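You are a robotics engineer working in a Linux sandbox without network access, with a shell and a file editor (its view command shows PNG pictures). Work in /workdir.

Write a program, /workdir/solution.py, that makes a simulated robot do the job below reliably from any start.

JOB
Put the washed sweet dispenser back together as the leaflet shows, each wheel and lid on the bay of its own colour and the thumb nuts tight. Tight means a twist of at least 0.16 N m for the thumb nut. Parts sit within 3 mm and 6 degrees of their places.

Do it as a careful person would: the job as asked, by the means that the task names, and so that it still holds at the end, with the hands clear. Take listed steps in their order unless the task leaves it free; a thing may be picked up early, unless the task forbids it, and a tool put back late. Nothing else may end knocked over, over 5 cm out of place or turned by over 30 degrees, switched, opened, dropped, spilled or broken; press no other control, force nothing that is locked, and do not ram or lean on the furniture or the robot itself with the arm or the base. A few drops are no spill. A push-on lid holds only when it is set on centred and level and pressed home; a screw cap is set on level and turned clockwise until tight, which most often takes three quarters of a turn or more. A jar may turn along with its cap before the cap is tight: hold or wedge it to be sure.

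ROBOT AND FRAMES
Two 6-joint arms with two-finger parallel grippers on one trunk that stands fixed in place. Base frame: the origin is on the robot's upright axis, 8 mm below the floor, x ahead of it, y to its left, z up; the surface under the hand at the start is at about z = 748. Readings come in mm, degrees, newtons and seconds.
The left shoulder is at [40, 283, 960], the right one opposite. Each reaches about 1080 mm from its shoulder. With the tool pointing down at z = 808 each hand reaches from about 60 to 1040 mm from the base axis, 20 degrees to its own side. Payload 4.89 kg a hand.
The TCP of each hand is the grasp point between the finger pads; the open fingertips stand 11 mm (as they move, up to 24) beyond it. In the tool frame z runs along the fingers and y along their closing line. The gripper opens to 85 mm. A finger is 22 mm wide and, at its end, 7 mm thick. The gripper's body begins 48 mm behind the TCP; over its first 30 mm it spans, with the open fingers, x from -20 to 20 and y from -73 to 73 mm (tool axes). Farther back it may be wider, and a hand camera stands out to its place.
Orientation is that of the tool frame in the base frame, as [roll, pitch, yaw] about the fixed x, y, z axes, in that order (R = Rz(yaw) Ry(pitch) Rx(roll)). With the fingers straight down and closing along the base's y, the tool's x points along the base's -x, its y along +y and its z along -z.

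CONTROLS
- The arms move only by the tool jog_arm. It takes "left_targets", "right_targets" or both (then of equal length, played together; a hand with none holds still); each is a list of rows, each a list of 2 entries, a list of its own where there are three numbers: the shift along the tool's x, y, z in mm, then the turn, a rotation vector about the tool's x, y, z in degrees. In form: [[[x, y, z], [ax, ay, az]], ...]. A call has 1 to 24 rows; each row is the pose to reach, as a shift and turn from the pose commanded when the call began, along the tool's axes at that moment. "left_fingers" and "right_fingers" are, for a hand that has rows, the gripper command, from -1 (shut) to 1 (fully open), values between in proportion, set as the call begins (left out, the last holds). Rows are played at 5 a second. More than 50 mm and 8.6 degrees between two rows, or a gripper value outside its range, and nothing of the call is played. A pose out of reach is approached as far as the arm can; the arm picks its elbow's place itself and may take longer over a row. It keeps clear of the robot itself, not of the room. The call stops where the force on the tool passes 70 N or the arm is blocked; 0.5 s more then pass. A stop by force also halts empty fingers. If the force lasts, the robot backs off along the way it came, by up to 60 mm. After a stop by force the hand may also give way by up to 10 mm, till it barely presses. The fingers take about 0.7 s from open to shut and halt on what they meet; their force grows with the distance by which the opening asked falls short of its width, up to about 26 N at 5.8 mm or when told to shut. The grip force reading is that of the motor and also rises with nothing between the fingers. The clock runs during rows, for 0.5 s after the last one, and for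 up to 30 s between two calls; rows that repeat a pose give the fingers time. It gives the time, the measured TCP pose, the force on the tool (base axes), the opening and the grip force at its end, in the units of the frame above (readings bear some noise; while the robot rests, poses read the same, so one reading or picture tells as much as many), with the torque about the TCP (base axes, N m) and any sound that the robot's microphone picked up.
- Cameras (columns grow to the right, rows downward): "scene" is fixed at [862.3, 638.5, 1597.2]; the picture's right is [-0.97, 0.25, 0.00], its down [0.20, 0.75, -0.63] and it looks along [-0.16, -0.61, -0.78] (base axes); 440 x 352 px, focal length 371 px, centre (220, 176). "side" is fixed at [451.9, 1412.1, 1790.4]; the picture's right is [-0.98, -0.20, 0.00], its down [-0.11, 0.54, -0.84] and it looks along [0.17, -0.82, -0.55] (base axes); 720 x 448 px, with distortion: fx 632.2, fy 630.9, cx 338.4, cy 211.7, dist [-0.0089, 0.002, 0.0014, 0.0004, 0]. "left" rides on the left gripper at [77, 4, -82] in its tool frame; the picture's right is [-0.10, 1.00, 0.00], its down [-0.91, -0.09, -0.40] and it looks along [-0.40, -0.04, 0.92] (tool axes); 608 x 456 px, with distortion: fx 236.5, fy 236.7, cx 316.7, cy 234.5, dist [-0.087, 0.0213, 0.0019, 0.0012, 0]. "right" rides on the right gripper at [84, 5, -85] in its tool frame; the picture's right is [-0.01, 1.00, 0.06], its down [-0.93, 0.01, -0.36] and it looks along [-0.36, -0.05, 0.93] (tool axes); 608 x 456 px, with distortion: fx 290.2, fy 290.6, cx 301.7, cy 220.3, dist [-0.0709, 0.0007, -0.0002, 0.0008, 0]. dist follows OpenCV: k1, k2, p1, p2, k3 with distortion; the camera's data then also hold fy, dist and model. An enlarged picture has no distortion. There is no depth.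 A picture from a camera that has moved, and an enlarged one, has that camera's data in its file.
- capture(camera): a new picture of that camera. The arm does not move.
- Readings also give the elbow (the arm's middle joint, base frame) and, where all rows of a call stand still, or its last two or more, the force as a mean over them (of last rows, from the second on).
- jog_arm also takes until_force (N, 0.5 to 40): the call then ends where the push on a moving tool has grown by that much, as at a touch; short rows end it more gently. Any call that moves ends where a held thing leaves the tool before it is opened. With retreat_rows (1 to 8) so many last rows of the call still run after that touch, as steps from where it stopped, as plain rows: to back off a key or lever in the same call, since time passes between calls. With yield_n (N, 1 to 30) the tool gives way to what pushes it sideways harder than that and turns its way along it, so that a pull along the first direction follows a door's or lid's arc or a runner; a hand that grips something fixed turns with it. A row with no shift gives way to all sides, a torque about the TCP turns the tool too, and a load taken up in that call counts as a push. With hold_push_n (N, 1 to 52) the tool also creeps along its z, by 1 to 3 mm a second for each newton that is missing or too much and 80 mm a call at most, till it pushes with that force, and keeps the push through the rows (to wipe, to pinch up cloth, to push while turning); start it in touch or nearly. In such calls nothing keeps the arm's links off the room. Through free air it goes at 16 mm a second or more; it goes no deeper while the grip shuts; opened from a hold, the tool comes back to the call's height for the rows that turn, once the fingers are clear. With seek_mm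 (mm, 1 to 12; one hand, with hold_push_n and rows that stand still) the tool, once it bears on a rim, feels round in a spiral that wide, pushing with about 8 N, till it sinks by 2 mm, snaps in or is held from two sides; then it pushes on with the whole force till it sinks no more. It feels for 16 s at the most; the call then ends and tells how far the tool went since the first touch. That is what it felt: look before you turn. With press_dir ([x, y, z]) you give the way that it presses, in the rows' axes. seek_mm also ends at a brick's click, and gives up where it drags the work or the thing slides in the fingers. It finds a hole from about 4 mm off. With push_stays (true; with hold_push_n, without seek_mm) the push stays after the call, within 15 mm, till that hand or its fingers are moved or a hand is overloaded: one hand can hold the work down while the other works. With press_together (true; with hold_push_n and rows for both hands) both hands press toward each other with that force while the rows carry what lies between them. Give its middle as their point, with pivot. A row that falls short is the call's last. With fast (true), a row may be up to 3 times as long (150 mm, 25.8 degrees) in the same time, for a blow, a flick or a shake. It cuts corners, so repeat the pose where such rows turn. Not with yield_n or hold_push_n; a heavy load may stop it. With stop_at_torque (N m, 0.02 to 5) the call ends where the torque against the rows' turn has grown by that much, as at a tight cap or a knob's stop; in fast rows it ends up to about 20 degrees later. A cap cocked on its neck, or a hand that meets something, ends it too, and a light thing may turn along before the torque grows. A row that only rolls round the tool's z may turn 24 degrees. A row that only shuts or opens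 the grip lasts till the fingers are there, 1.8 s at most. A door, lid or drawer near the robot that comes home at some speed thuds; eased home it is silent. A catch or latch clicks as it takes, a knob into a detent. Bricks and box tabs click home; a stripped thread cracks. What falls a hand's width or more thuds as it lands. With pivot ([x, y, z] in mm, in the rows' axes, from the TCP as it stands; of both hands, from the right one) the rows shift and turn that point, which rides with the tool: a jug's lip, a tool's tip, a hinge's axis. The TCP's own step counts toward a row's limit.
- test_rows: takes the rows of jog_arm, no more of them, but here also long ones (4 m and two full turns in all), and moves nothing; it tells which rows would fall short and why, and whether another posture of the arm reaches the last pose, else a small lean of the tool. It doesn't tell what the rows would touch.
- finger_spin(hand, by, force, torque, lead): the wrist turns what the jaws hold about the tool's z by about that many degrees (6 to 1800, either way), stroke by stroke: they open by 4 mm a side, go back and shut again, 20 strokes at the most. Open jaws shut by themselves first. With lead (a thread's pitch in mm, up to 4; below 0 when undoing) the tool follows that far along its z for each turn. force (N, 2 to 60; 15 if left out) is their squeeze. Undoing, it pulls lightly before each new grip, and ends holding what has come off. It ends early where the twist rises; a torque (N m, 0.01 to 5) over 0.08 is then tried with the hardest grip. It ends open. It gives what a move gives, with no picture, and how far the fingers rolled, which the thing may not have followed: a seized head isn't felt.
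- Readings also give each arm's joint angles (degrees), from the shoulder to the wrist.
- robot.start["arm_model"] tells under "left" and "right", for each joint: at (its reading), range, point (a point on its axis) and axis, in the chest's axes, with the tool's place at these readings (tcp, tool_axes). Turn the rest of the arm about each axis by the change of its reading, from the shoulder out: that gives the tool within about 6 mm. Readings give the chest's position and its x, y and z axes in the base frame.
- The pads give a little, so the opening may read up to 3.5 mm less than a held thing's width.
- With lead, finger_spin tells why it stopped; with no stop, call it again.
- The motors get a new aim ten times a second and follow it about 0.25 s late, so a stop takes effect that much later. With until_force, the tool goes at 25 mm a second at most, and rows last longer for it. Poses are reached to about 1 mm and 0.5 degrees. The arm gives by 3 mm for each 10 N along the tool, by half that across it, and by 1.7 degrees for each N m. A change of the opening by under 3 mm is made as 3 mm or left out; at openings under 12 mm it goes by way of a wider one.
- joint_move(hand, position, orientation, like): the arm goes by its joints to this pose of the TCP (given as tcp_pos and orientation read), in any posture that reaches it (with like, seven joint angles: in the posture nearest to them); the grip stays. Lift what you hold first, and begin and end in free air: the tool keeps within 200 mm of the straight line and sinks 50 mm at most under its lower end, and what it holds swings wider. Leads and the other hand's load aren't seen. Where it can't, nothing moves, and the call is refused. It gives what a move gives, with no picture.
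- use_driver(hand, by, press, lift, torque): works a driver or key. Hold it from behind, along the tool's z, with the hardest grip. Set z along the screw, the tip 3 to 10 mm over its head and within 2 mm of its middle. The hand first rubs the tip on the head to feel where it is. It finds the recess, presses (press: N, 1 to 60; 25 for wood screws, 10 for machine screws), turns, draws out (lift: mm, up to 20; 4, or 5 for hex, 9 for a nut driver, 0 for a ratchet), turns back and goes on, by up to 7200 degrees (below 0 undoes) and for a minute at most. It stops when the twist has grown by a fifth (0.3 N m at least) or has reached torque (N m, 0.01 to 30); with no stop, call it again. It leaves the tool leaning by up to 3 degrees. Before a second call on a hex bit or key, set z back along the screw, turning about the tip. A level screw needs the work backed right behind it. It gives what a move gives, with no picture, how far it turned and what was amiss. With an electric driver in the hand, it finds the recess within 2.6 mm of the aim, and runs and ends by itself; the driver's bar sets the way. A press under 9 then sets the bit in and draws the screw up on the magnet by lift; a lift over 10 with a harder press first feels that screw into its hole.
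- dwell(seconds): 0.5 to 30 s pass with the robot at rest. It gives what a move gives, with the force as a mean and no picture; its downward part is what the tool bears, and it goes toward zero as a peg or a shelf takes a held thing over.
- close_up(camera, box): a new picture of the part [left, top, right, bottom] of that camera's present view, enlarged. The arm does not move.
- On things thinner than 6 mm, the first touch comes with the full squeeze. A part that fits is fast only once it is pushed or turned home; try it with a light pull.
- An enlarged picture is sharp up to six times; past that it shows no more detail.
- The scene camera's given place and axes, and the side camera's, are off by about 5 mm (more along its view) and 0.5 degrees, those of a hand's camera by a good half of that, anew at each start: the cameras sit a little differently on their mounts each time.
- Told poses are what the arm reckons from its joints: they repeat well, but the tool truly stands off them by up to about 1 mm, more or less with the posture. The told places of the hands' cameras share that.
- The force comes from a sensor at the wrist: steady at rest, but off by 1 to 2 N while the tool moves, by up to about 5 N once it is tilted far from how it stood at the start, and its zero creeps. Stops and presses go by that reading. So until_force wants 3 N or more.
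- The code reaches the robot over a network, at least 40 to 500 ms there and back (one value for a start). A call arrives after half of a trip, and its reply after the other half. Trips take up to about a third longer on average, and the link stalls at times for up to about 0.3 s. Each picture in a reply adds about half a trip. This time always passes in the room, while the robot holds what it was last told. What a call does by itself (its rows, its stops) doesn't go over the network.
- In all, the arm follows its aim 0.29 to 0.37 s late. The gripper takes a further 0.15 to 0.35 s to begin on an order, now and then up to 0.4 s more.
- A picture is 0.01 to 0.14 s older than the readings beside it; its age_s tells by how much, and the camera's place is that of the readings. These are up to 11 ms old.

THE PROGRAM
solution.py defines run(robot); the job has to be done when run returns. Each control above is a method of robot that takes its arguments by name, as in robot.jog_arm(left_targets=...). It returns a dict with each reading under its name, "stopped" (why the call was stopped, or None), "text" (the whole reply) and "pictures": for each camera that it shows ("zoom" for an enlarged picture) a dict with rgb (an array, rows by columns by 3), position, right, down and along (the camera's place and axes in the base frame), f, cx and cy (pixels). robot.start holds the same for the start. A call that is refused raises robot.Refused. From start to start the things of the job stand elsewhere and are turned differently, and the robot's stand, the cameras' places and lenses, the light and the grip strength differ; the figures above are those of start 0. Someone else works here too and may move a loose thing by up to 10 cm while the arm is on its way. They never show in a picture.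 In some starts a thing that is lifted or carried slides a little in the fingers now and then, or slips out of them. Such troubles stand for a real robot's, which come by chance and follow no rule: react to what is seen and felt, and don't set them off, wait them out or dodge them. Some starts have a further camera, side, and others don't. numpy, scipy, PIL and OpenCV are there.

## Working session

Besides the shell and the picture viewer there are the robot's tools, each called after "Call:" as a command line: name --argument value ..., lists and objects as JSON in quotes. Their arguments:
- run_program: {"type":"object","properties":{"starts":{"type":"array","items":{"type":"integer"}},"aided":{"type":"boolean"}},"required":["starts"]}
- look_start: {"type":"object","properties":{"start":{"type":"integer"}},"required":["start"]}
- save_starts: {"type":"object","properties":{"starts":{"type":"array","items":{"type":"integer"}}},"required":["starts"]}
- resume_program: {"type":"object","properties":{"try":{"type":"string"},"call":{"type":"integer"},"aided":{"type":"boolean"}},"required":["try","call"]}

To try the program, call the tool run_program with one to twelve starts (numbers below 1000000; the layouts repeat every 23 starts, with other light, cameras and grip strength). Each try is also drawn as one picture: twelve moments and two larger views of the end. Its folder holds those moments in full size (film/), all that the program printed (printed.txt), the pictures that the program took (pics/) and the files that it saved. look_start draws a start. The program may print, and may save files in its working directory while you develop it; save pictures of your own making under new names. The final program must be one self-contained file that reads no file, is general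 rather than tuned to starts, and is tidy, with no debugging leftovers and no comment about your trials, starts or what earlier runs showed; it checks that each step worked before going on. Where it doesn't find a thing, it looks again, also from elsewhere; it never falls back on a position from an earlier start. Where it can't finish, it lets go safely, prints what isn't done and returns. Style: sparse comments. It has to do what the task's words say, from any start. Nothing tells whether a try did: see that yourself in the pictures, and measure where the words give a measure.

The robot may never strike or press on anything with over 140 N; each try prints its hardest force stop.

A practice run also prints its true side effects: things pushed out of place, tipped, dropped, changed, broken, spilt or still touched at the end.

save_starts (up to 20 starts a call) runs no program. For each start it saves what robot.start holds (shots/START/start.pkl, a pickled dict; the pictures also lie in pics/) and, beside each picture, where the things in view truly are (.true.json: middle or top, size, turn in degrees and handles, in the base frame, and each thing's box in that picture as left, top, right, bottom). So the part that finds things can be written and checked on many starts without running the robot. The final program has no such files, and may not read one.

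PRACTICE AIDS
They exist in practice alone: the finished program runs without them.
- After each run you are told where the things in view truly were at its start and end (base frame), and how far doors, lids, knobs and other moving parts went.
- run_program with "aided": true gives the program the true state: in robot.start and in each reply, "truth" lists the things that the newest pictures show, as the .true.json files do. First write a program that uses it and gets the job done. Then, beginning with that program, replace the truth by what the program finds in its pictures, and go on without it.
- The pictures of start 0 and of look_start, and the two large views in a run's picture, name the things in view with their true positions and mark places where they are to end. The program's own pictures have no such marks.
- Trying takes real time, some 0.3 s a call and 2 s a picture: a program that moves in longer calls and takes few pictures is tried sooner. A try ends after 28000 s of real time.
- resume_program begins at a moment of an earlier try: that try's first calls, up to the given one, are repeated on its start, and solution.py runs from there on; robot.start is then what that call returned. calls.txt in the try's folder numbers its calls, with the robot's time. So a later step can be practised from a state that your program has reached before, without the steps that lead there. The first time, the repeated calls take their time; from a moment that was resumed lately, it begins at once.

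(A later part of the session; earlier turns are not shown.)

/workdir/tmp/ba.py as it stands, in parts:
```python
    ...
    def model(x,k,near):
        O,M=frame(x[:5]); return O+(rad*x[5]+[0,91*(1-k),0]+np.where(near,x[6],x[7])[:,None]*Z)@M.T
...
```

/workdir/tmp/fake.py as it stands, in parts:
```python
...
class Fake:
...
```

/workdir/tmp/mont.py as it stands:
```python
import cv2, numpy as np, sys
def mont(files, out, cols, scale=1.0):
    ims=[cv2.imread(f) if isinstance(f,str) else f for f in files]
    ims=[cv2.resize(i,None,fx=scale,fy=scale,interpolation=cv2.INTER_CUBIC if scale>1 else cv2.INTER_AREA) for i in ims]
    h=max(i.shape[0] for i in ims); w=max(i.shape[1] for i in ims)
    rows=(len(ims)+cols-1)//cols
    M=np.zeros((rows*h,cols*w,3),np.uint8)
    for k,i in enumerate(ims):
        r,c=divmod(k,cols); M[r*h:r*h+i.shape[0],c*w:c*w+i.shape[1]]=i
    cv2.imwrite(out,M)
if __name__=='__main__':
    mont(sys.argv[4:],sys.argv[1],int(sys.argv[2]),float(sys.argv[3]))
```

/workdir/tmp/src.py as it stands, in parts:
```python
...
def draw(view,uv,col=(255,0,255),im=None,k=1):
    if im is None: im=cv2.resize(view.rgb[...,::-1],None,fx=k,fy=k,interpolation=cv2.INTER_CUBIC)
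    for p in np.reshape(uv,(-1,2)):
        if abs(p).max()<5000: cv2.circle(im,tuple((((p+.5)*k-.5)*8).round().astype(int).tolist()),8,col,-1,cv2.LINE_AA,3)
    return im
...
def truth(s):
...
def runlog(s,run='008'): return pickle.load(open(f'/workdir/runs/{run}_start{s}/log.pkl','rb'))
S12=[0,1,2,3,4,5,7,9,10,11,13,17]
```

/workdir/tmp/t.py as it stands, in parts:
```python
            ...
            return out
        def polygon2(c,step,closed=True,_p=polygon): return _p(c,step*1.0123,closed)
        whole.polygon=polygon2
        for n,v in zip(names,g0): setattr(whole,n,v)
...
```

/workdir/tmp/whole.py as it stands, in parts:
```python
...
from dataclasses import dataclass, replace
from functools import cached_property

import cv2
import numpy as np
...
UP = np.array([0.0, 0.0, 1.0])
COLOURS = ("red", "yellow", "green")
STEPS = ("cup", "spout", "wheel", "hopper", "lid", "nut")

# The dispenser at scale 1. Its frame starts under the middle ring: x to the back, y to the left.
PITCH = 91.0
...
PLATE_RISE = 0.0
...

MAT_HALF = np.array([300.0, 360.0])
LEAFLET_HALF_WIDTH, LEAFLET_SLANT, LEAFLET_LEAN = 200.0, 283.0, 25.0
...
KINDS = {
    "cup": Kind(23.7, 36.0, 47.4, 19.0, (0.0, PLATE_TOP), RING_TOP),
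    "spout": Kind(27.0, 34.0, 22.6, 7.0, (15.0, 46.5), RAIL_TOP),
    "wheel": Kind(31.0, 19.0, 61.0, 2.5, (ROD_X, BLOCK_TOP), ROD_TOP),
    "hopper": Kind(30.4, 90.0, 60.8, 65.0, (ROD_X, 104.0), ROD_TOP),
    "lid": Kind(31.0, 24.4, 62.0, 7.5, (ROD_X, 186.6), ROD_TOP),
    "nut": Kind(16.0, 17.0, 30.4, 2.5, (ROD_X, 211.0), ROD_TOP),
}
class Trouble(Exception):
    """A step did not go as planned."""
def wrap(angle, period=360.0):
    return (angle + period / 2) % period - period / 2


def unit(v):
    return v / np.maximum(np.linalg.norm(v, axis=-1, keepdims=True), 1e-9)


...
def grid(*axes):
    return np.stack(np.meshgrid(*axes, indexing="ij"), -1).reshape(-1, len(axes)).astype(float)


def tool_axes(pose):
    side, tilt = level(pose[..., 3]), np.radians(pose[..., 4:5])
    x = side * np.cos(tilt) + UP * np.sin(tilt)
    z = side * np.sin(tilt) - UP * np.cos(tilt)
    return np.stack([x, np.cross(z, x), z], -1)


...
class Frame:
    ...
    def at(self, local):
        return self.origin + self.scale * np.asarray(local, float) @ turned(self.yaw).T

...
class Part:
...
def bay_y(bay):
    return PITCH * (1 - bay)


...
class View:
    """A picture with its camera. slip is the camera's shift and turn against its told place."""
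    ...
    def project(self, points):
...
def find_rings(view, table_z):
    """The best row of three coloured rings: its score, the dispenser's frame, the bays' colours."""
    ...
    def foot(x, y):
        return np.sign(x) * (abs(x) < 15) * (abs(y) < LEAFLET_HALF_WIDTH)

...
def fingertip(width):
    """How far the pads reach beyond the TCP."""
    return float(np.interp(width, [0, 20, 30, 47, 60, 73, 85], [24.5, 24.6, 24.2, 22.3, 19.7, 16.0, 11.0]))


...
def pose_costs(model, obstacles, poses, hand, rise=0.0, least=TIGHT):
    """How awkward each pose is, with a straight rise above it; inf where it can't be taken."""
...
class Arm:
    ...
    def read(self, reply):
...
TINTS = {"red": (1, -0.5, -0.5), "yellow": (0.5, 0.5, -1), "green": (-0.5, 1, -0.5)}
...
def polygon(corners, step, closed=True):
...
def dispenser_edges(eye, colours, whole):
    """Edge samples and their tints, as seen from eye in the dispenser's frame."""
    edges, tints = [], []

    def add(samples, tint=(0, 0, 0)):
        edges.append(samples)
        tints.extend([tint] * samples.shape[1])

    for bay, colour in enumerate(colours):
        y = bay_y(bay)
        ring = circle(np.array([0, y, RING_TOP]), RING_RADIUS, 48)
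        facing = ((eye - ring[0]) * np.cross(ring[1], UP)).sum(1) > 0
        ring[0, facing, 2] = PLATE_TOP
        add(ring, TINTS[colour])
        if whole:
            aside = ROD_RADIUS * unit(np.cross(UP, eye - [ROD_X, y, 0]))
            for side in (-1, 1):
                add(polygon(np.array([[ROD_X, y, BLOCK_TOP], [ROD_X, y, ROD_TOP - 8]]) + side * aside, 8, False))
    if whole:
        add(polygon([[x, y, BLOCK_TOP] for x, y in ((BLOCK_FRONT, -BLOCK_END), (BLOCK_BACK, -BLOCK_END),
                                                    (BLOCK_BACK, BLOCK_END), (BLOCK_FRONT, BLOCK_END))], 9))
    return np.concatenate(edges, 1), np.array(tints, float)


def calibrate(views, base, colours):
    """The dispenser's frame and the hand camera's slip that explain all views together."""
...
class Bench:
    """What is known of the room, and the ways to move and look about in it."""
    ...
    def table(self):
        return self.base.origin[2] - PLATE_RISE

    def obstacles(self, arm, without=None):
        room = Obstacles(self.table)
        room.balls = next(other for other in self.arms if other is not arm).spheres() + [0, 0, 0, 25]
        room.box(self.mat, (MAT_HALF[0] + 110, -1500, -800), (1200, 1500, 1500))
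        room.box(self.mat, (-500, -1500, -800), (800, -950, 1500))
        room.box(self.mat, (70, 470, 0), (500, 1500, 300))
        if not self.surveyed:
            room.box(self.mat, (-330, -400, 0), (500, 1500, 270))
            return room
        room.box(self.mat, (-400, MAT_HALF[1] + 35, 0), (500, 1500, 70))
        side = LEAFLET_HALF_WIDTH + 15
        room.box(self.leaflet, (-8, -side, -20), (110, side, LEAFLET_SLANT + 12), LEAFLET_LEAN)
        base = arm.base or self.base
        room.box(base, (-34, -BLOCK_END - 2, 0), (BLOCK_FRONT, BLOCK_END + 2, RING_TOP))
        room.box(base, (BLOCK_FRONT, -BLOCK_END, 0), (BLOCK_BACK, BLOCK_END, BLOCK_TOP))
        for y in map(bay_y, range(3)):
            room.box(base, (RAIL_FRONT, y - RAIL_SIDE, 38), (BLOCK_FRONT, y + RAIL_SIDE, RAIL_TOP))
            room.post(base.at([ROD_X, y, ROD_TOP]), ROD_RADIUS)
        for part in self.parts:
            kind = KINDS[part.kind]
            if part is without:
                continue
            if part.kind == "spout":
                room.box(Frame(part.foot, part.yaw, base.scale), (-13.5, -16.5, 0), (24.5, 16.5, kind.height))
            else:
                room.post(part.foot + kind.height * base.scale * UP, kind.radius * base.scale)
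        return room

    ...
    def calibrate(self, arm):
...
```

View /workdir/tmp/a.png

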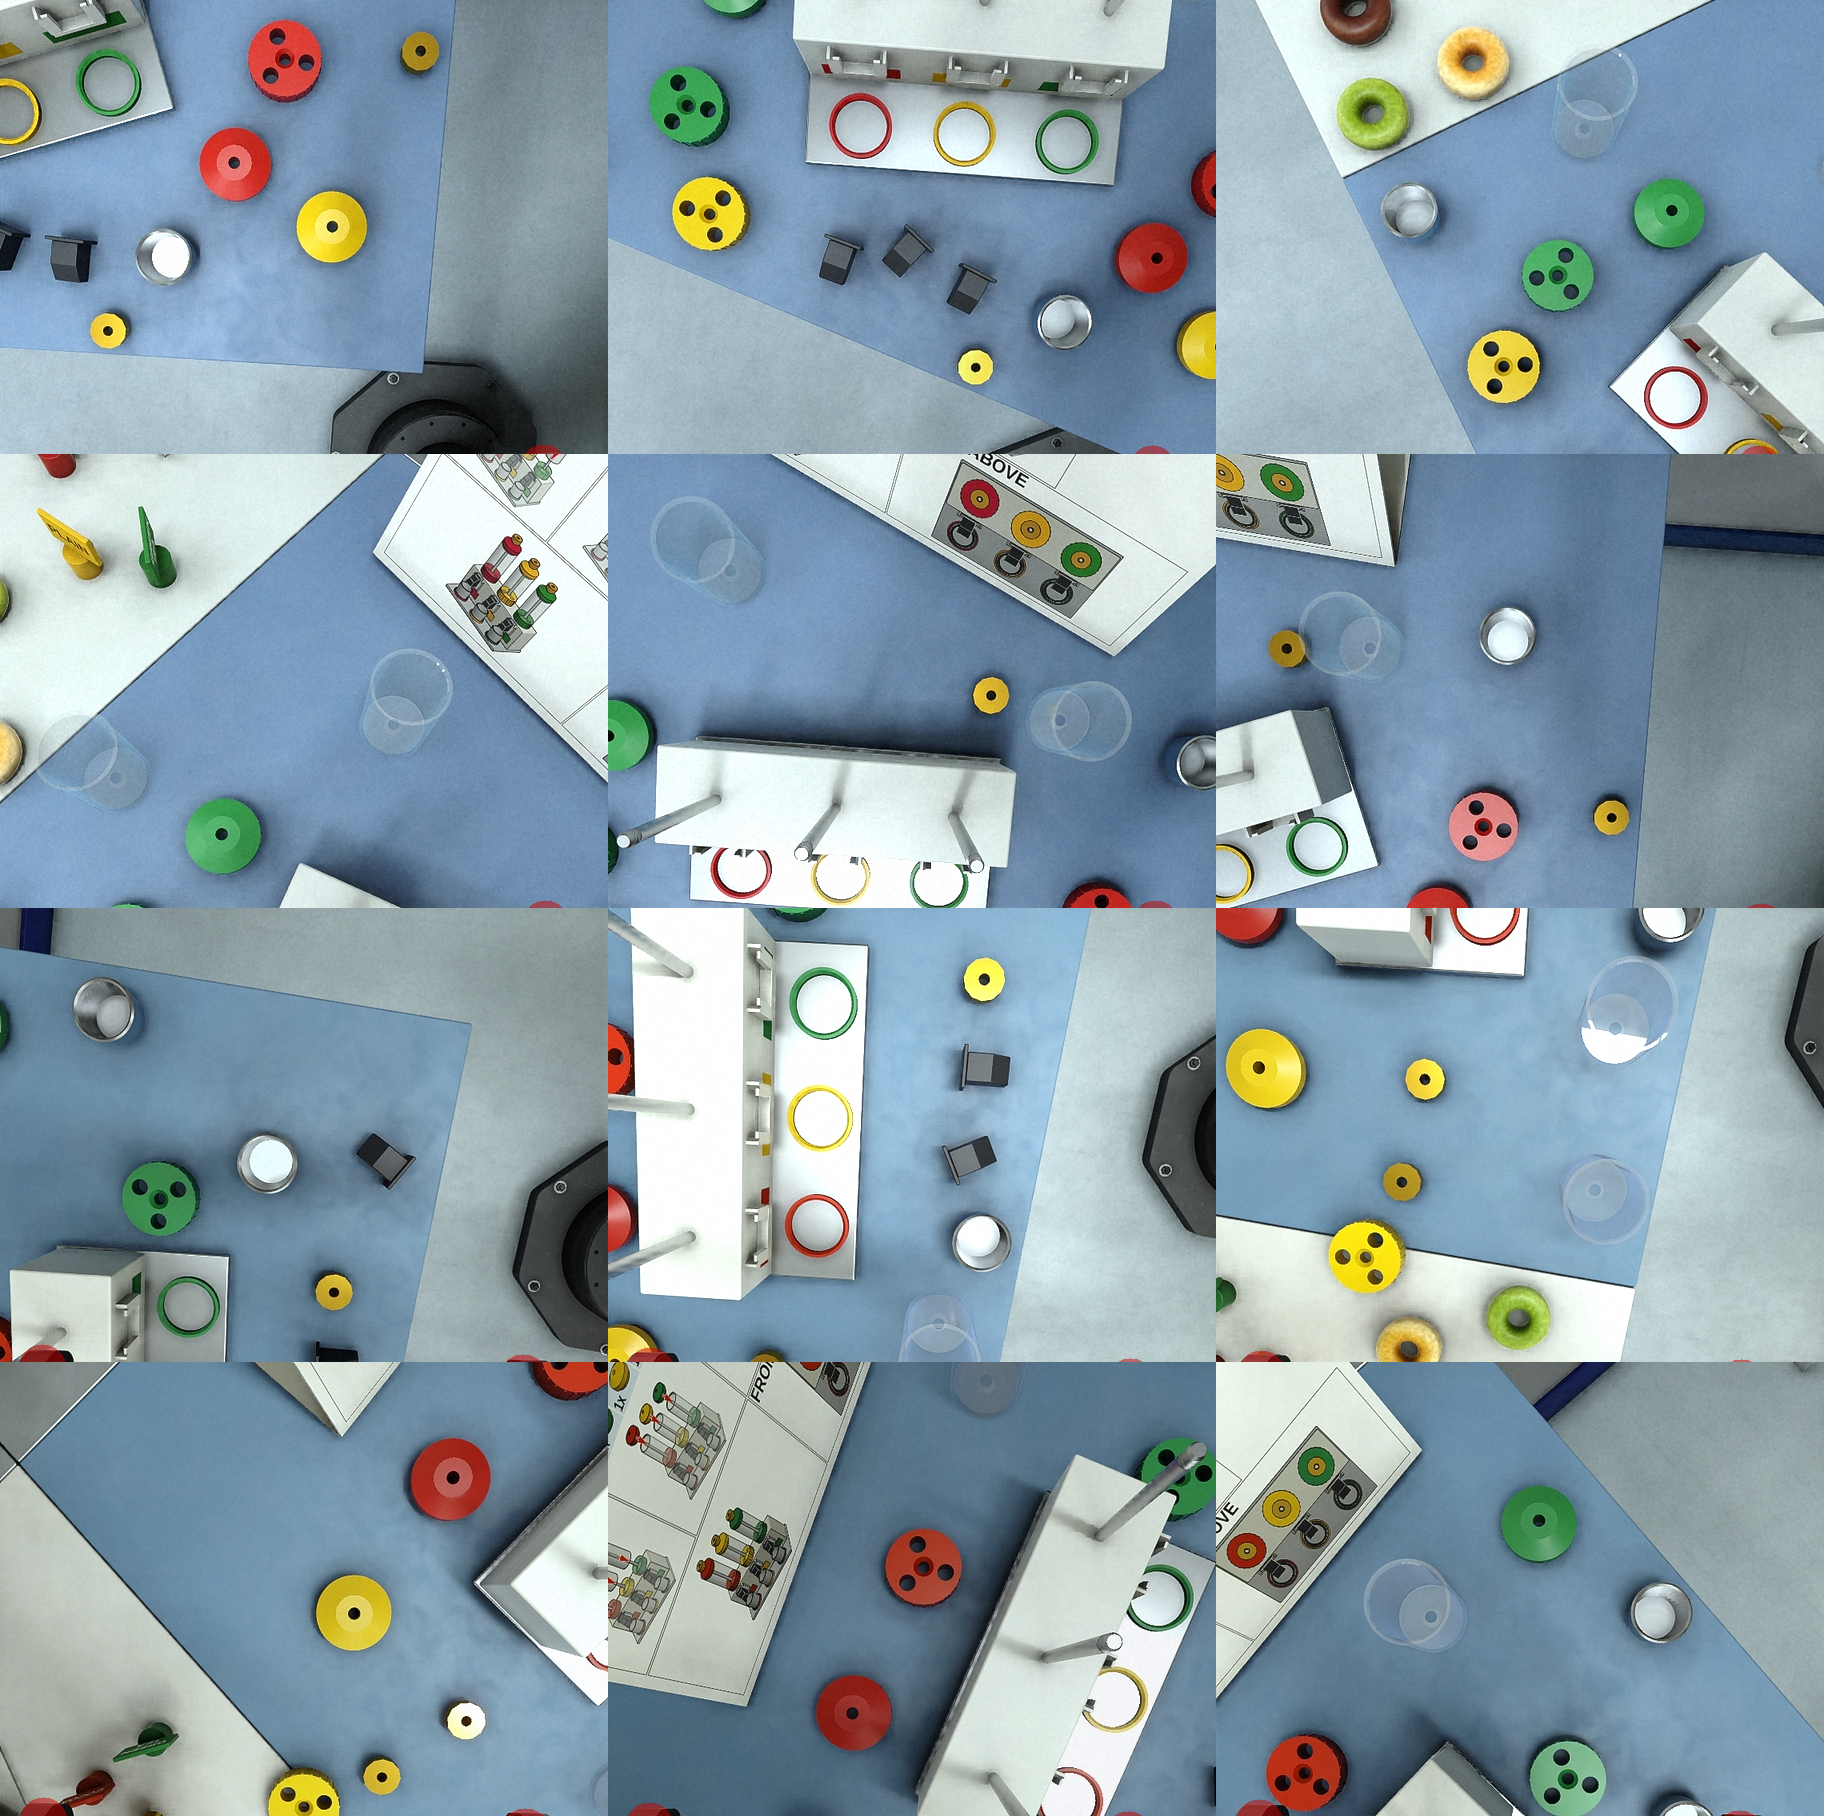

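```bash
cd /workdir && python3 - <<'E'
s=open('tmp/t.py').read()
s=s.replace("""        def polygon2(c,step,closed=True,_p=polygon): return _p(c,step*1.0123,closed)
""","""        def polygon2(corners,step,closed=True):
            corners=np.array(corners,float); sides=[]
            for a,b in list(zip(corners,np.roll(corners,-1,0)))[:None if closed else -1]:
                n=30 if np.linalg.norm(b-a)>200 else 16 if np.linalg.norm(b-a)>105 else 8
                P=a+(b-a)*(0.08+0.84*(np.arange(n)[:,None]+.5)/n); sides.append(np.stack([P,np.broadcast_to(unit(b-a),P.shape)]))
            return np.concatenate(sides,1)
""")
open('tmp/t.py','w').write(s)
E
python3 tmp/t.py | tail -27
```

```text
0 right 0.79 [ 26.93  11.79  39.96 115.7   84.53 136.73  77.48   4.17   4.26  99.31]
0 left 0.91 [ 27.22   6.57  39.57 115.55  80.29 136.84  77.38   4.13   8.84  99.16]
1 right 0.92 [ 27.17   6.72  39.58 115.47  80.36 136.83  77.23   4.14   8.52  98.38]
1 left 0.91 [ 27.22   6.35  39.51 115.54  80.09 136.9   77.3    4.13   8.61  98.33]
2 right 0.86 [ 27.27   5.74  39.6  115.4   79.57 136.9   77.12   4.17   9.03  99.18]
2 left 0.8 [ 27.11   6.86  39.97 116.01  79.5  136.4   77.7    4.1    9.51  99.23]
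3 right 0.96 [ 27.27   5.54  39.62 115.22  79.57 136.77  76.91   4.19   9.52  98.93]
3 left 0.92 [ 27.17   6.82  39.67 115.43  80.46 136.93  77.25   4.14   8.61  98.91]
4 right 0.93 [ 27.22   5.83  39.71 115.57  79.48 136.88  77.19   4.19   9.21  98.51]
4 left 0.87 [ 26.91  11.76  39.68 115.36  85.06 136.85  77.2    4.17   2.83  98.7 ]
5 right 0.91 [ 27.19   7.02  39.68 115.65  80.51 136.92  77.17   4.11   8.9   98.9 ]
5 left 0.83 [ 26.86  11.86  39.48 115.32  85.07 136.91  76.96   4.15   3.93  98.82]
7 right 0.81 [ 27.19   6.67  39.9  115.35  80.68 136.76  77.47   4.08   7.91  99.36]
7 left 0.87 [ 26.92  11.54  39.69 115.48  84.5  136.75  77.15   4.18   4.99  99.42]
9 right 0.92 [ 27.22   6.44  39.77 115.61  80.03 136.81  77.22   4.13   9.3   99.37]
9 left 0.86 [ 26.94  11.76  39.51 115.19  84.97 136.85  77.07   4.2    4.26  99.25]
10 right 0.91 [ 27.13   7.18  39.53 115.48  81.02 136.85  76.95   4.12   8.38  98.34]
10 left 0.91 [ 27.21   6.39  39.54 115.23  80.06 136.83  76.94   4.13   9.19  98.34]
11 right 0.9 [ 27.21   6.53  39.46 115.45  80.15 136.96  77.23   4.09   8.72  99.03]
11 left 0.93 [ 27.13   6.94  39.43 115.48  80.54 136.91  77.17   4.15   8.34  99.17]
13 right 0.94 [ 27.16   6.59  39.71 115.56  80.22 136.8   77.3    4.14   8.31  99.34]
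13 left 0.93 [ 27.19   6.51  39.49 115.46  80.25 136.76  77.12   4.09   9.43  99.33]
17 right 0.86 [ 27.02  11.56  39.7  115.66  84.82 136.86  77.41   4.15   3.04  99.33]
17 left 0.92 [ 27.15   7.01  39.85 115.53  80.27 136.77  77.58   4.13   7.72  99.38]
['RING_RADIUS', 'RING_TOP', 'BLOCK_FRONT', 'BLOCK_BACK', 'BLOCK_TOP', 'BLOCK_END', 'ROD_X', 'ROD_RADIUS']
[ 27.17   6.77  39.64 115.48  80.32 136.84  77.21   4.14   8.56  99.16] [0.12 2.27 0.15 0.17 2.05 0.11 0.2  0.03 2.2  0.37]
```

```bash
cd /workdir && python3 - <<'E'
p='/workdir/src/a_geometry.py'; s=open(p).read()
a=s.index("# The dispenser at scale 1."); b=s.index("MAT_HALF =")
s=s[:a]+'''# The dispenser at scale 1. Its frame starts on the table under the middle ring: x to the back, y to the left.
PITCH = 90.2
PLATE_TOP, RING_TOP, RING_RADIUS = 8.9, 15.3, 26.9
BLOCK_FRONT, BLOCK_BACK, BLOCK_TOP, BLOCK_END = 39.3, 114.5, 88.1, 135.7
RAIL_FRONT, RAIL_TOP, RAIL_SIDE = 30.7, 80.2, 21.7
ROD_X, ROD_RADIUS, ROD_TOP = 76.6, 4.1, 228.5

'''+s[b:]
s=s.replace("(15.0, 46.5)","(14.6, 50.0)").replace("(ROD_X, 104.0)","(ROD_X, 107.1)").replace("(ROD_X, 186.6)","(ROD_X, 189.7)").replace("(ROD_X, 211.0)","(ROD_X, 214.1)")
open(p,'w').write(s)
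p='/workdir/src/g_bench.py'; s=open(p).read()
s=s.replace("self.base.origin[2] - PLATE_RISE","self.base.origin[2]")
open(p,'w').write(s)
p='/workdir/src/e_fit.py'; s=open(p).read()
s=s.replace("""        facing = ((eye - ring[0]) * np.cross(ring[1], UP)).sum(1) > 0
        ring[0, facing, 2] = PLATE_TOP
        add(ring, TINTS[colour])
""","""        wall_shows = (unit(eye - ring[0]) * np.cross(ring[1], UP)).sum(1) > 0.08
        add(ring[:, ~wall_shows], TINTS[colour])
""")
open(p,'w').write(s)
E
cat > tmp/t.py <<'E'
from src import *
import whole
out={}
for s in S12:
    L=runlog(s); T=truth(s); tz=np.mean([p.foot[2] for p in T]); hs=np.mean([p.score for p in T if p.kind=='hopper'])/90
    for side in ('right','left'):
        V=[View(p,hidden=h) for p,h in L[side]['cal']]
        sc,b0,col=max((find_rings(v,745.) for v in V[1::2]),key=lambda f:f[0])
        b,slip,sh=calibrate(V,b0,col); out[s,side]=((b.origin,b.yaw,b.scale),slip)
        print(s,side,round(sh,2),b.origin-[0,0,tz],round(b.yaw,2),round(b.scale/hs,4),slip)
pickle.dump(out,open('tmp/cal.pkl','wb'))
ims=[]
for s in S12[:4]:
    L=runlog(s)
    for side in ('right','left'):
        p,R,w,pic=L[side]['pads'][1]; v=View(pic,out[s,side][1]); tip=fingertip(w)
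        im=None
        for sg in (-1,1):
            E=np.concatenate([polygon([[11,sg*w/2,tip],[11,sg*(w/2+7),tip],[11,sg*(w/2+7),tip-37.5],[11,sg*w/2,tip-37.5]],2),polygon([[11,sg*w/2,tip],[-11,sg*w/2,tip],[-11,sg*w/2,tip-37.5],[11,sg*w/2,tip-37.5]],2,False)],1)
            v.rgb=(255*(pic['rgb']/255.)**.6).astype('u1'); im=draw(v,v.project(p+E[0]@R.T),im=im)
        ims.append(im[60:400,110:500])
mont(ims,'tmp/a.png',4,1.2)
E
python3 tmp/t.py
```

```text
0 right 0.9 [756.28 -16.53   0.11] 349.57 1.0017 [ 2.14  1.06  1.91  0.12  0.02 -0.12]
0 left 0.91 [756.36 -16.53   0.1 ] 349.59 1.0004 [-0.75  0.93  9.39 -0.12 -0.18  0.05]
1 right 0.91 [ 688.75 -187.66   -0.11] 269.96 0.9925 [ 3.44 -0.   -6.35  0.18  0.19 -0.01]
1 left 0.91 [ 688.73 -186.67   -0.33] 270.05 0.9923 [-0.47  1.36  1.02 -0.05 -0.26  0.08]
2 right 0.85 [605.79 -57.77  -0.36] 280.14 1.0003 [0.98 2.72 4.86 0.13 0.25 0.05]
2 left 0.83 [605.92 -57.38   0.66] 280.05 1.0005 [ 4.39 -1.09 -3.13 -0.1  -0.18 -0.05]
3 right 0.94 [ 648.57 -391.97    0.16] 318.92 0.9968 [-1.51 -2.94  4.46  0.16  0.2  -0.02]
3 left 0.92 [ 647.78 -391.54    0.03] 319.03 0.998 [-1.69  0.41 -6.39 -0.24  0.14 -0.01]
4 right 0.93 [775.35  -3.76  -0.19] 332.37 0.9939 [ 2.76 -0.2  -1.5  -0.02 -0.07 -0.28]
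4 left 0.95 [774.99  -4.54  -0.97] 332.32 0.9956 [-1.41  1.51 -2.1  -0.25 -0.01  0.05]
5 right 0.9 [700.7   -8.93   0.6 ] 296.94 0.9977 [ 0.04 -1.15 -2.88 -0.11  0.1  -0.12]
5 left 0.92 [700.42  -9.47   0.1 ] 297.01 0.9967 [-1.88  1.9  -6.69 -0.05  0.08 -0.21]
7 right 0.8 [ 610.14 -427.81   -0.65] 342.43 1.0018 [ 0.51  0.73 -8.12  0.36 -0.08 -0.03]
7 left 0.93 [ 611.21 -427.45    0.73] 342.53 1.0024 [-1.09  2.76  3.23 -0.1   0.04  0.34]
9 right 0.92 [760.08 123.69   0.54] 6.98 1.0021 [ 0.38  0.66  0.53  0.24 -0.07  0.27]
9 left 0.95 [759.65 123.83   0.34] 7.0 1.0008 [ 2.31  0.27  4.64 -0.04 -0.06 -0.15]
10 right 0.89 [655.16  37.32   0.36] 283.48 0.9928 [-0.74  3.1   5.79  0.27  0.13 -0.11]
10 left 0.91 [655.73  37.27   0.38] 283.44 0.9911 [-0.03  1.4   4.33 -0.31  0.09 -0.06]
11 right 0.9 [746.12 163.96  -0.06] 342.66 0.9991 [-0.79  0.26  1.17 -0.25  0.01  0.12]
11 left 0.93 [745.82 164.34  -0.07] 342.74 1.0004 [-1.73 -0.6  -7.74 -0.33  0.    0.19]
13 right 0.94 [715.2  -89.71  -0.41] 280.64 1.0022 [ 3.45  0.19 -0.94 -0.09 -0.16 -0.07]
13 left 0.92 [716.66 -89.19   0.64] 280.67 1.0016 [-0.87 -1.06 -0.34 -0.22  0.03  0.06]
17 right 0.94 [592.14  72.19  -1.  ] 309.02 1.0025 [ 0.31  1.45 -0.51  0.    0.2   0.04]
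17 left 0.92 [591.91  72.24  -0.86] 308.96 1.0027 [-1.3  -1.44 -3.98  0.1  -0.04  0.1 ]
```

View /workdir/tmp/a.png

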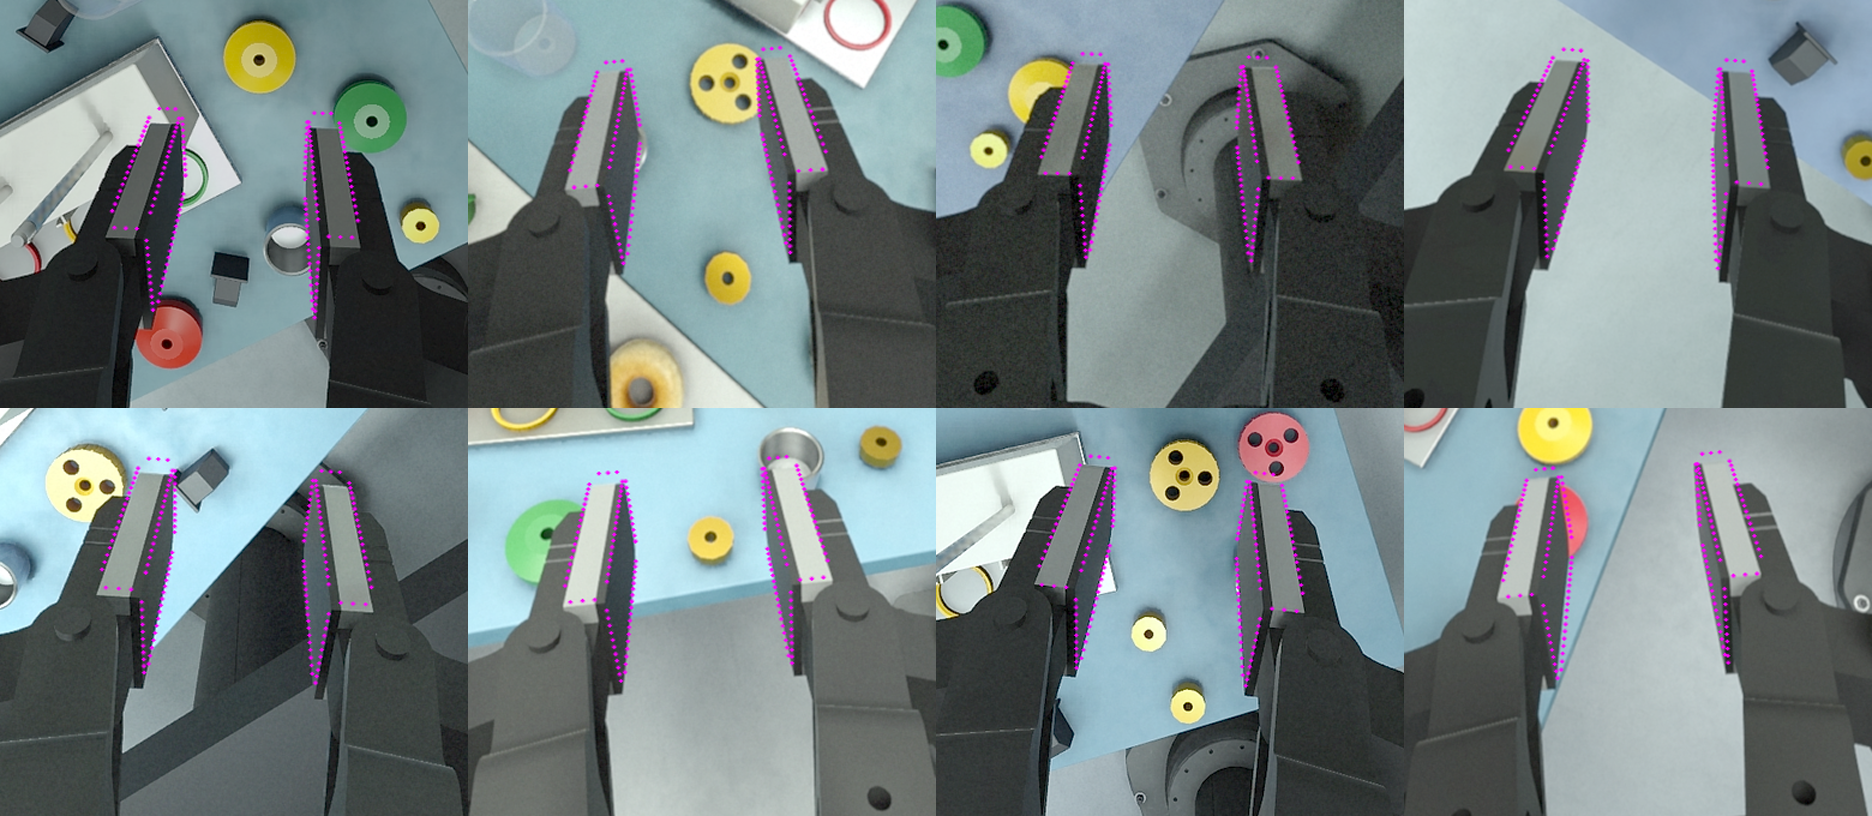

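```bash
cd /workdir && cat > src/h_plan.py <<'E'
# ---------------------------------------------------------------- choosing grips

HEADINGS, TILTS = np.arange(0, 360, 12.0), np.arange(-36, 67, 6.0)
SYMMETRY = {"spout": 360, "wheel": 120}  # the other parts may end turned any way
FLATS = {"spout": 180, "nut": 36}  # the pads meet flat faces at these headings
PICK_PLAY, RELEASE_PLAY = 16.0, 10.0  # the fingers open this much wider than the part
HOVER, LEAD_IN = 55.0, 10.0
DETOUR_COST = 25.0


@dataclass
class Move:
    cost: float
    arm: Arm = None
    grip: float = 0.0  # the tool's heading against the part's yaw
    tilt: float = 0.0
    part: Part = None
    goal: Part = None


def grip_poses(part, scale, headings, tilts):
    kind, lean = KINDS[part.kind], np.radians(tilts)
    poses = np.c_[np.zeros((len(tilts), 3)), part.yaw + np.asarray(headings), tilts]
    height = kind.pad_low * scale + 11 * (np.cos(lean) + abs(np.sin(lean)))
    poses[:, :3] = part.foot + height[:, None] * UP - (fingertip(kind.width * scale) - 11) * tool_axes(poses)[..., 2]
    return poses


def seat_of(kind, bay, base):
    x, z = KINDS[kind].seat
    return Part(kind, base.at([x, bay_y(bay), z]), base.yaw, bay=bay)


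def rise_over(place, scale):
    kind = KINDS[place.kind]
    return HOVER if place.bay is None else max((kind.mouth - kind.seat[1]) * scale + LEAD_IN, 30.0)


def grip_costs(bench, arm, place):
    """The cost of each grip (heading by tilt) on a part that stands at a place."""
    scale = arm.base.scale
    width = KINDS[place.kind].width * scale
    headings, tilts = grid(HEADINGS, TILTS).T
    tried = headings % FLATS.get(place.kind, 12) == 0 if place.bay is None or place.kind == "spout" else headings >= 0
    hand = arm.model.hand(width, width + (PICK_PLAY if place.bay is None else RELEASE_PLAY))
    room = bench.obstacles(arm, None if place.bay is not None else bench.lifted, alone=True)
    cost = np.full(len(tilts), np.inf)
    cost[tried] = pose_costs(arm.model, room, grip_poses(place, scale, headings[tried], tilts[tried]), hand, rise_over(place, scale))
    cost += (tilts / 30) ** 2 + 2 * (tilts < -20)
    if place.kind == "nut" and place.bay is not None:
        cost += 20 * (tilts != 0)
    return cost.reshape(len(HEADINGS), len(TILTS))


def best_move(arm, part, picks, goal, puts, symmetry):
    apart = HEADINGS[None] - HEADINGS[:, None]
    swing = np.where(apart % symmetry == 0, abs(wrap(apart + goal.yaw - part.yaw)) / 90, np.inf)
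    cost = picks[:, None] + puts[None] + swing[..., None]
    pick, put, tilt = np.unravel_index(np.argmin(cost), cost.shape)
    goal = replace(goal, yaw=goal.yaw + apart[pick, put])
    return Move(cost[pick, put, tilt], arm, HEADINGS[pick], TILTS[tilt], part, goal)


def free_spots(bench, part):
    """Places on the mat with room round them, the handiest first."""
    spots = bench.mat.at(grid(np.arange(-250, 200, 20.0), np.arange(-310, 311, 20.0), [0.0]))
    spots[:, 2] = bench.table
    room = bench.obstacles(bench.arms[0], part, alone=True)
    radius = KINDS[part.kind].radius
    gaps = room.gaps(np.c_[spots + 12 * UP, np.full(len(spots), radius)][:, None])[:, 1:].min(1)
    reach = np.min([np.linalg.norm(spots - arm.model.shoulder, axis=1) for arm in bench.arms], 0)
    merit = np.where(gaps > 14, np.minimum(gaps, 45) - np.maximum(reach - 720, 0) / 5, -np.inf)
    chosen = []
    while np.isfinite(merit.max()) and len(chosen) < 14:
        chosen.append(spots[np.argmax(merit)])
        merit[np.linalg.norm(spots - chosen[-1], axis=1) < 60] = -np.inf
    return chosen


def next_move(bench, kind, bays):
    """The next part to move: to its seat, or to a spot from which a grip reaches the seat."""
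    arms = [arm for arm in bench.arms if arm.base is not None]
    parts = [part for part in bench.parts if part.kind == kind and part.bay is None]
    symmetry = SYMMETRY.get(kind, 12)
    bench.lifted = None
    picks = {(arm, part): grip_costs(bench, arm, part) for arm in arms for part in parts}
    seats = {(arm, bay): seat_of(kind, bay, arm.base) for arm in arms for bay in bays}
    puts = {key: grip_costs(bench, key[0], seat) for key, seat in seats.items()}
    moves = {(part, bay): min((best_move(arm, part, picks[arm, part], seats[arm, bay], puts[arm, bay], symmetry) for arm in arms),
                              key=lambda move: move.cost + (move.arm is not bench.busy))
             for part in parts for bay in bays if part.colour in (None, bench.colours[bay])}
    count = min(len(parts), len(bays))
    plans = [list(zip(some, order)) for some in combinations(parts, count) for order in permutations(bays, count)]
    plan = min(plans, key=lambda plan: sum(min(moves[pair].cost, 2 * DETOUR_COST) if pair in moves else 1e3 for pair in plan))
    part, bay = min((pair for pair in plan if pair in moves), key=lambda pair: moves[pair].cost)
    best = moves[part, bay]
    if best.cost < DETOUR_COST:
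        return best

    bench.lifted, total = part, best.cost
    alike = (HEADINGS[None] - HEADINGS[:, None]) % symmetry == 0
    onward = {arm: np.where(alike[..., None], puts[arm, bay][None], np.inf).min(1) for arm in arms}
    for spot in free_spots(bench, part):
        there = {arm: grip_costs(bench, arm, Part("cup" if 0 else kind, spot), ) for arm in arms}
    return best


E
python3 - <<'E'
p='/workdir/src/h_plan.py'; s=open(p).read()
a=s.index("def grip_costs"); b=s.index("def best_move")
s=s[:a]+'''def grip_costs(arm, room, place, every=12):
    """The cost of each grip (heading by tilt) on a part that stands at a place."""
    scale = arm.base.scale
    width = KINDS[place.kind].width * scale
    headings, tilts = grid(HEADINGS, TILTS).T
    tried = headings % every == 0
    hand = arm.model.hand(width, width + (PICK_PLAY if place.bay is None else RELEASE_PLAY))
    cost = np.full(len(tilts), np.inf)
    cost[tried] = pose_costs(arm.model, room, grip_poses(place, scale, headings[tried], tilts[tried]), hand, rise_over(place, scale))
    cost += (tilts / 36) ** 2 + 2 * (tilts < -20)
    if place.kind == "nut" and place.bay is not None:
        cost += 20 * (tilts != 0)
    return cost.reshape(len(HEADINGS), len(TILTS))


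'''+s[b:]
a=s.index("def next_move")
s=s[:a]+'''def detour(bench, part, picks, puts):
    """The best move to a spot from which another grip takes the part on; its cost is that of both."""
    alike = (HEADINGS[None] - HEADINGS[:, None]) % SYMMETRY.get(part.kind, 12) == 0
    onward = {arm: np.where(alike[..., None], cost[None], np.inf).min(1) for arm, cost in puts.items()}
    flats = np.where(HEADINGS % FLATS.get(part.kind, 12) == 0, 0, np.inf)[:, None]
    best = Move(np.inf)
    for tried, spot in enumerate(free_spots(bench, part)):
        there = {arm: grip_costs(arm, bench.obstacles(arm, part, alone=True), Part(part.kind, spot)) for arm in puts}
        for turn, yaw in enumerate(HEADINGS):
            costs = {arm: np.roll(cost, -turn, 0) for arm, cost in there.items()}
            second = min((costs[arm] + flats + onward[arm]).min() for arm in puts)
            for arm in picks:
                move = best_move(arm, part, picks[arm], Part(part.kind, spot, yaw), costs[arm], 360)
                best = min(best, replace(move, cost=move.cost + second), key=lambda move: move.cost)
        if best.cost < 4 * tried:
            break
    return best


def next_move(bench, kind, bays):
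    """The next part to move: to its seat, or to a spot from which a grip reaches the seat."""
    rooms = {arm: bench.obstacles(arm, alone=True) for arm in bench.arms if arm.base is not None}
    parts = [part for part in bench.parts if part.kind == kind and part.bay is None]
    picks = {part: {arm: grip_costs(arm, room, part, FLATS.get(kind, 12)) for arm, room in rooms.items()} for part in parts}
    puts = {bay: {arm: grip_costs(arm, room, seat_of(kind, bay, arm.base)) for arm, room in rooms.items()} for bay in bays}
    moves = {(part, bay): min((best_move(arm, part, picks[part][arm], seat_of(kind, bay, arm.base), puts[bay][arm], SYMMETRY.get(kind, 12))
                               for arm in rooms), key=lambda move: move.cost + (move.arm is not bench.busy))
             for part in parts for bay in bays if part.colour in (None, bench.colours[bay])}
    count = min(len(parts), len(bays))
    plans = [list(zip(some, order)) for some in combinations(parts, count) for order in permutations(bays, count)]
    plan = min(plans, key=lambda plan: sum(min(moves[pair].cost, 2 * DETOUR_COST) if pair in moves else 1e3 for pair in plan))
    for part, bay in sorted((pair for pair in plan if pair in moves), key=lambda pair: moves[pair].cost):
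        best = moves[part, bay]
        if best.cost > DETOUR_COST:
            best = min(best, detour(bench, part, picks[part], puts[bay]), key=lambda move: move.cost + 8 * (move is not best))
        if np.isfinite(best.cost):
            return best
    raise Trouble(f"no grip takes a {kind} to its place")


'''
open(p,'w').write(s)
p='/workdir/src/a_geometry.py'; s=open(p).read()
s=s.replace("from functools import cached_property\n","from functools import cached_property\nfrom itertools import combinations, permutations\n")
open(p,'w').write(s)
p='/workdir/src/g_bench.py'; s=open(p).read()
s=s.replace("def obstacles(self, arm, without=None):","def obstacles(self, arm, without=None, alone=False):")
s=s.replace("        room.balls = next(","        if not alone:\n            room.balls = next(")
open(p,'w').write(s)
E
cat > tmp/t_plan.py <<'E'
from fake import *
import whole
whole.print=lambda *a:None
def setup(s):
    r=Fake(s); b=Bench(r); T=truth(s); tz=np.mean([p.foot[2] for p in T]); hs=np.mean([p.score for p in T if p.kind=='hopper'])/90
    cal=pickle.load(open('tmp/cal.pkl','rb'))
    if (s,'right') in cal:
        b.base=Frame(*cal[s,'right'][0])
    else:
        # fix the rough frame's height along the scene camera's ray
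        o=r.start['pictures']['scene']['position']; d=b.base.origin+15*UP-o
        b.base=Frame(o+d*(tz+15-o[2])/d[2]-15*UP,b.base.yaw,hs)
    b.mat.origin[2]=b.leaflet.origin[2]=tz
    for a in b.arms: a.base=b.base
    b.parts=T; b.surveyed=True
    for k in ('wheel','lid'):
        for p,c in zip([p for p in T if p.kind==k],COLOURS): p.colour=c
    return r,b
if __name__=='__main__':
  for s in map(int,sys.argv[1:] or range(20)):
    r,b=setup(s); t=time.time(); out=[]
    for k in STEPS:
        for n in range(9):
            bays=[i for i in range(3) if not any(p.kind==k and p.bay==i for p in b.parts)]
            if not bays or not any(p.kind==k and p.bay is None for p in b.parts): break
            try: m=next_move(b,k,bays)
            except Trouble as e: out.append('FAIL-'+k); break
            b.busy=m.arm; m.part.foot,m.part.yaw,m.part.bay=m.goal.foot,m.goal.yaw,m.goal.bay
            out.append(f"{k[0]}{'*' if m.goal.bay is None else m.goal.bay}{m.arm.side[0].upper()}{m.tilt:.0f}:{m.cost:.0f}")
    print(s,round(time.time()-t),' '.join(out),flush=True)
E
python3 tmp/t_plan.py
```

```text
0 5 c1L-6:1 c2L-6:1 c0L-6:1 s2L-12:6 s1L-12:6 s0R-6:19 w0R54:11 w2R54:11 w1L54:14 h2R-12:1 h0L24:2 h1L42:6 l0L-6:2 l1R-6:2 l2R-6:2 n0L12:26
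1 8 c2R-6:1 c0R-6:1 c1R-12:1 s1R-12:6 s0R-12:6 FAIL-spout w2L54:11 w*R6:15 w0L54:10 w*R24:16 w1L54:11 h0R-6:1 h1R-6:1 h2R24:5 l1R-6:2 l0R6:2 l2R-6:2 n0R0:6
2 5 c0R-6:1 c2R-6:1 c1R-6:1 s0R-12:6 s1R-12:7 s2L-12:8 w0L54:11 w2R60:11 w1L54:11 h1L18:1 h0R-18:2 h2R12:1 l2R6:2 l0R-12:2 l1L-18:3 n1L0:6
3 4 c0R-6:1 c2R-6:1 c1R-6:1 s0R-12:6 s2R-12:6 s1R-12:7 w2R60:11 w0R54:12 w1R54:13 h2R-6:1 h0R6:1 h1R-6:1 l1R6:2 l2R-6:2 l0R-6:2 n0R0:10
4 4 c2L-6:1 c1L-6:1 c0R-6:1 s2R-12:7 s0R-12:7 s1R-12:7 w0L30:9 w2L30:9 w1L30:11 h2R0:1 h1L24:2 h0L54:14 l1L-12:2 l0L-12:2 l2L18:3 n2R0:6
5 8 c0R-12:1 c2R-12:1 FAIL-cup s2R-12:7 s0R-12:9 s1L-12:16 w1R30:9 w2R30:9 w0R30:10 h1R0:1 h0R-12:1 h2L30:3 l2L6:3 l0L-6:3 l1L6:3 n*L-12:12 n0R0:7
6 4 c1R-6:1 c2R-6:1 c0R-6:2 s1R-12:6 s2R-12:6 s0R-12:6 w2R54:10 w0R54:11 w1R48:18 h2R-6:1 h1R-18:1 h0L24:2 l2R6:2 l0R-6:2 l1L36:4 n0R0:7
7 4 c2R-6:1 c0R-6:1 c1R-6:1 s1R-12:6 s2R-12:7 s0L30:8 w1R60:12 w2R54:13 w0R54:20 h0R18:1 h1R-18:2 h2R-18:2 l0R-6:2 l2R6:2 l1R-6:2 n0R0:6
8 4 c2R-12:1 c0R-12:1 c1R-12:1 s2R-12:7 s1L-18:8 s0L-18:10 w2R30:8 w0R30:9 w1R30:10 h2R0:1 h0L-18:1 h1L42:5 l1L-18:3 l0R-18:3 l2L24:3 n1R0:7
9 6 c0L-6:1 c1R-6:1 c2R-6:1 s1R-12:6 s2R-12:6 s0R-18:8 w2R54:11 w*L48:23 w0L54:11 w*L12:17 w1L54:13 h1L-6:1 h0L6:1 h2R30:2 l1L6:3 l2R-18:3 l0L-6:4 n0L0:7
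10 5 c2R-6:1 c1R-6:1 c0L-6:2 s1L-12:9 s0L-12:9 s2L-12:7 w0L30:10 w1L54:10 w2L30:17 h1L0:1 h0R-12:1 h2R24:2 l0R-6:3 l2R-6:3 l1R6:3 n0L0:7
11 4 c1L-12:1 c0L-12:1 c2L-12:1 s2L-18:8 s0L-18:8 s1R-12:12 w0L30:8 w2R30:9 w1R30:11 h2L0:1 h1L0:1 h0L12:1 l1L6:3 l0L-6:3 l2R48:8 n0L0:7
12 6 c0L-6:1 c1L-6:1 c2L-12:2 s2L-12:6 s1L-12:6 s*R-12:8 s0L-12:7 w2L54:10 w1L54:15 w*L12:15 w0L54:11 h1L-12:1 h0L-12:1 h2L-12:1 l2L6:2 l1L-6:2 l0L-6:2 n0L0:6
13 4 c2R-6:1 c0R-6:1 c1R-6:3 s2R-12:6 s1R-12:6 s0R-12:8 w2R30:8 w0R30:8 w1R30:11 h1R0:1 h0L36:4 h2R42:11 l0R-6:2 l1R6:2 l2L30:4 n2L0:6
14 6 c0R-6:1 c1R-6:1 c2R-6:1 s0R-12:7 s2R-12:6 FAIL-spout w2R60:11 w1L54:14 w0L54:16 h0L18:2 h2R18:2 h1R-18:2 l1R-12:2 l2R-6:2 l0L-6:2 n0L0:6
15 7 c1R-6:1 c0R-6:1 c2R-12:1 s2R-12:7 s1L-12:7 s*L12:9 s0L-12:8 w0L54:10 w1L54:11 w*L36:16 w2R30:9 h1R0:1 h0L0:1 h2L0:1 l0L-6:3 l1L6:3 l2L6:3 n0L0:7
16 5 c2R-6:1 c0R-12:1 c1R-12:1 s2R-12:6 s0R-12:8 s1R-12:6 w0R54:11 w1R54:17 w*R12:15 w2R54:11 h0R6:1 h1R-6:1 h2R6:1 l0R6:2 l2R6:3 l1R-6:3 n0R0:6
17 6 c1L-6:1 c0L-6:1 c2L-6:1 s2L-12:6 s0L-12:6 s*R-12:11 s1R-12:8 w2R30:10 w0R30:10 w1L54:13 h1L-6:1 h2L-6:1 h0L42:4 l2L-6:2 l1L-6:2 l0L-6:2 n0L0:6
18 4 c2R-12:1 c1R-12:1 c0R-12:2 s1R-18:8 s2R-18:8 s0L-18:8 w2L30:8 w1L30:10 w0L42:10 h0L0:1 h1L6:1 h2R24:2 l2R-12:3 l1R-18:3 l0R24:3 n0L0:7
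19 6 c0R-12:1 c1R-12:1 c2R-12:1 s2R-12:7 s1L-12:8 s0L-12:8 w2L30:8 w0L30:9 w*R-18:15 w1R30:10 h0R0:1 h1L-12:1 h2L30:3 l0L-6:3 l2R12:3 l1R6:3 n0R0:7
```

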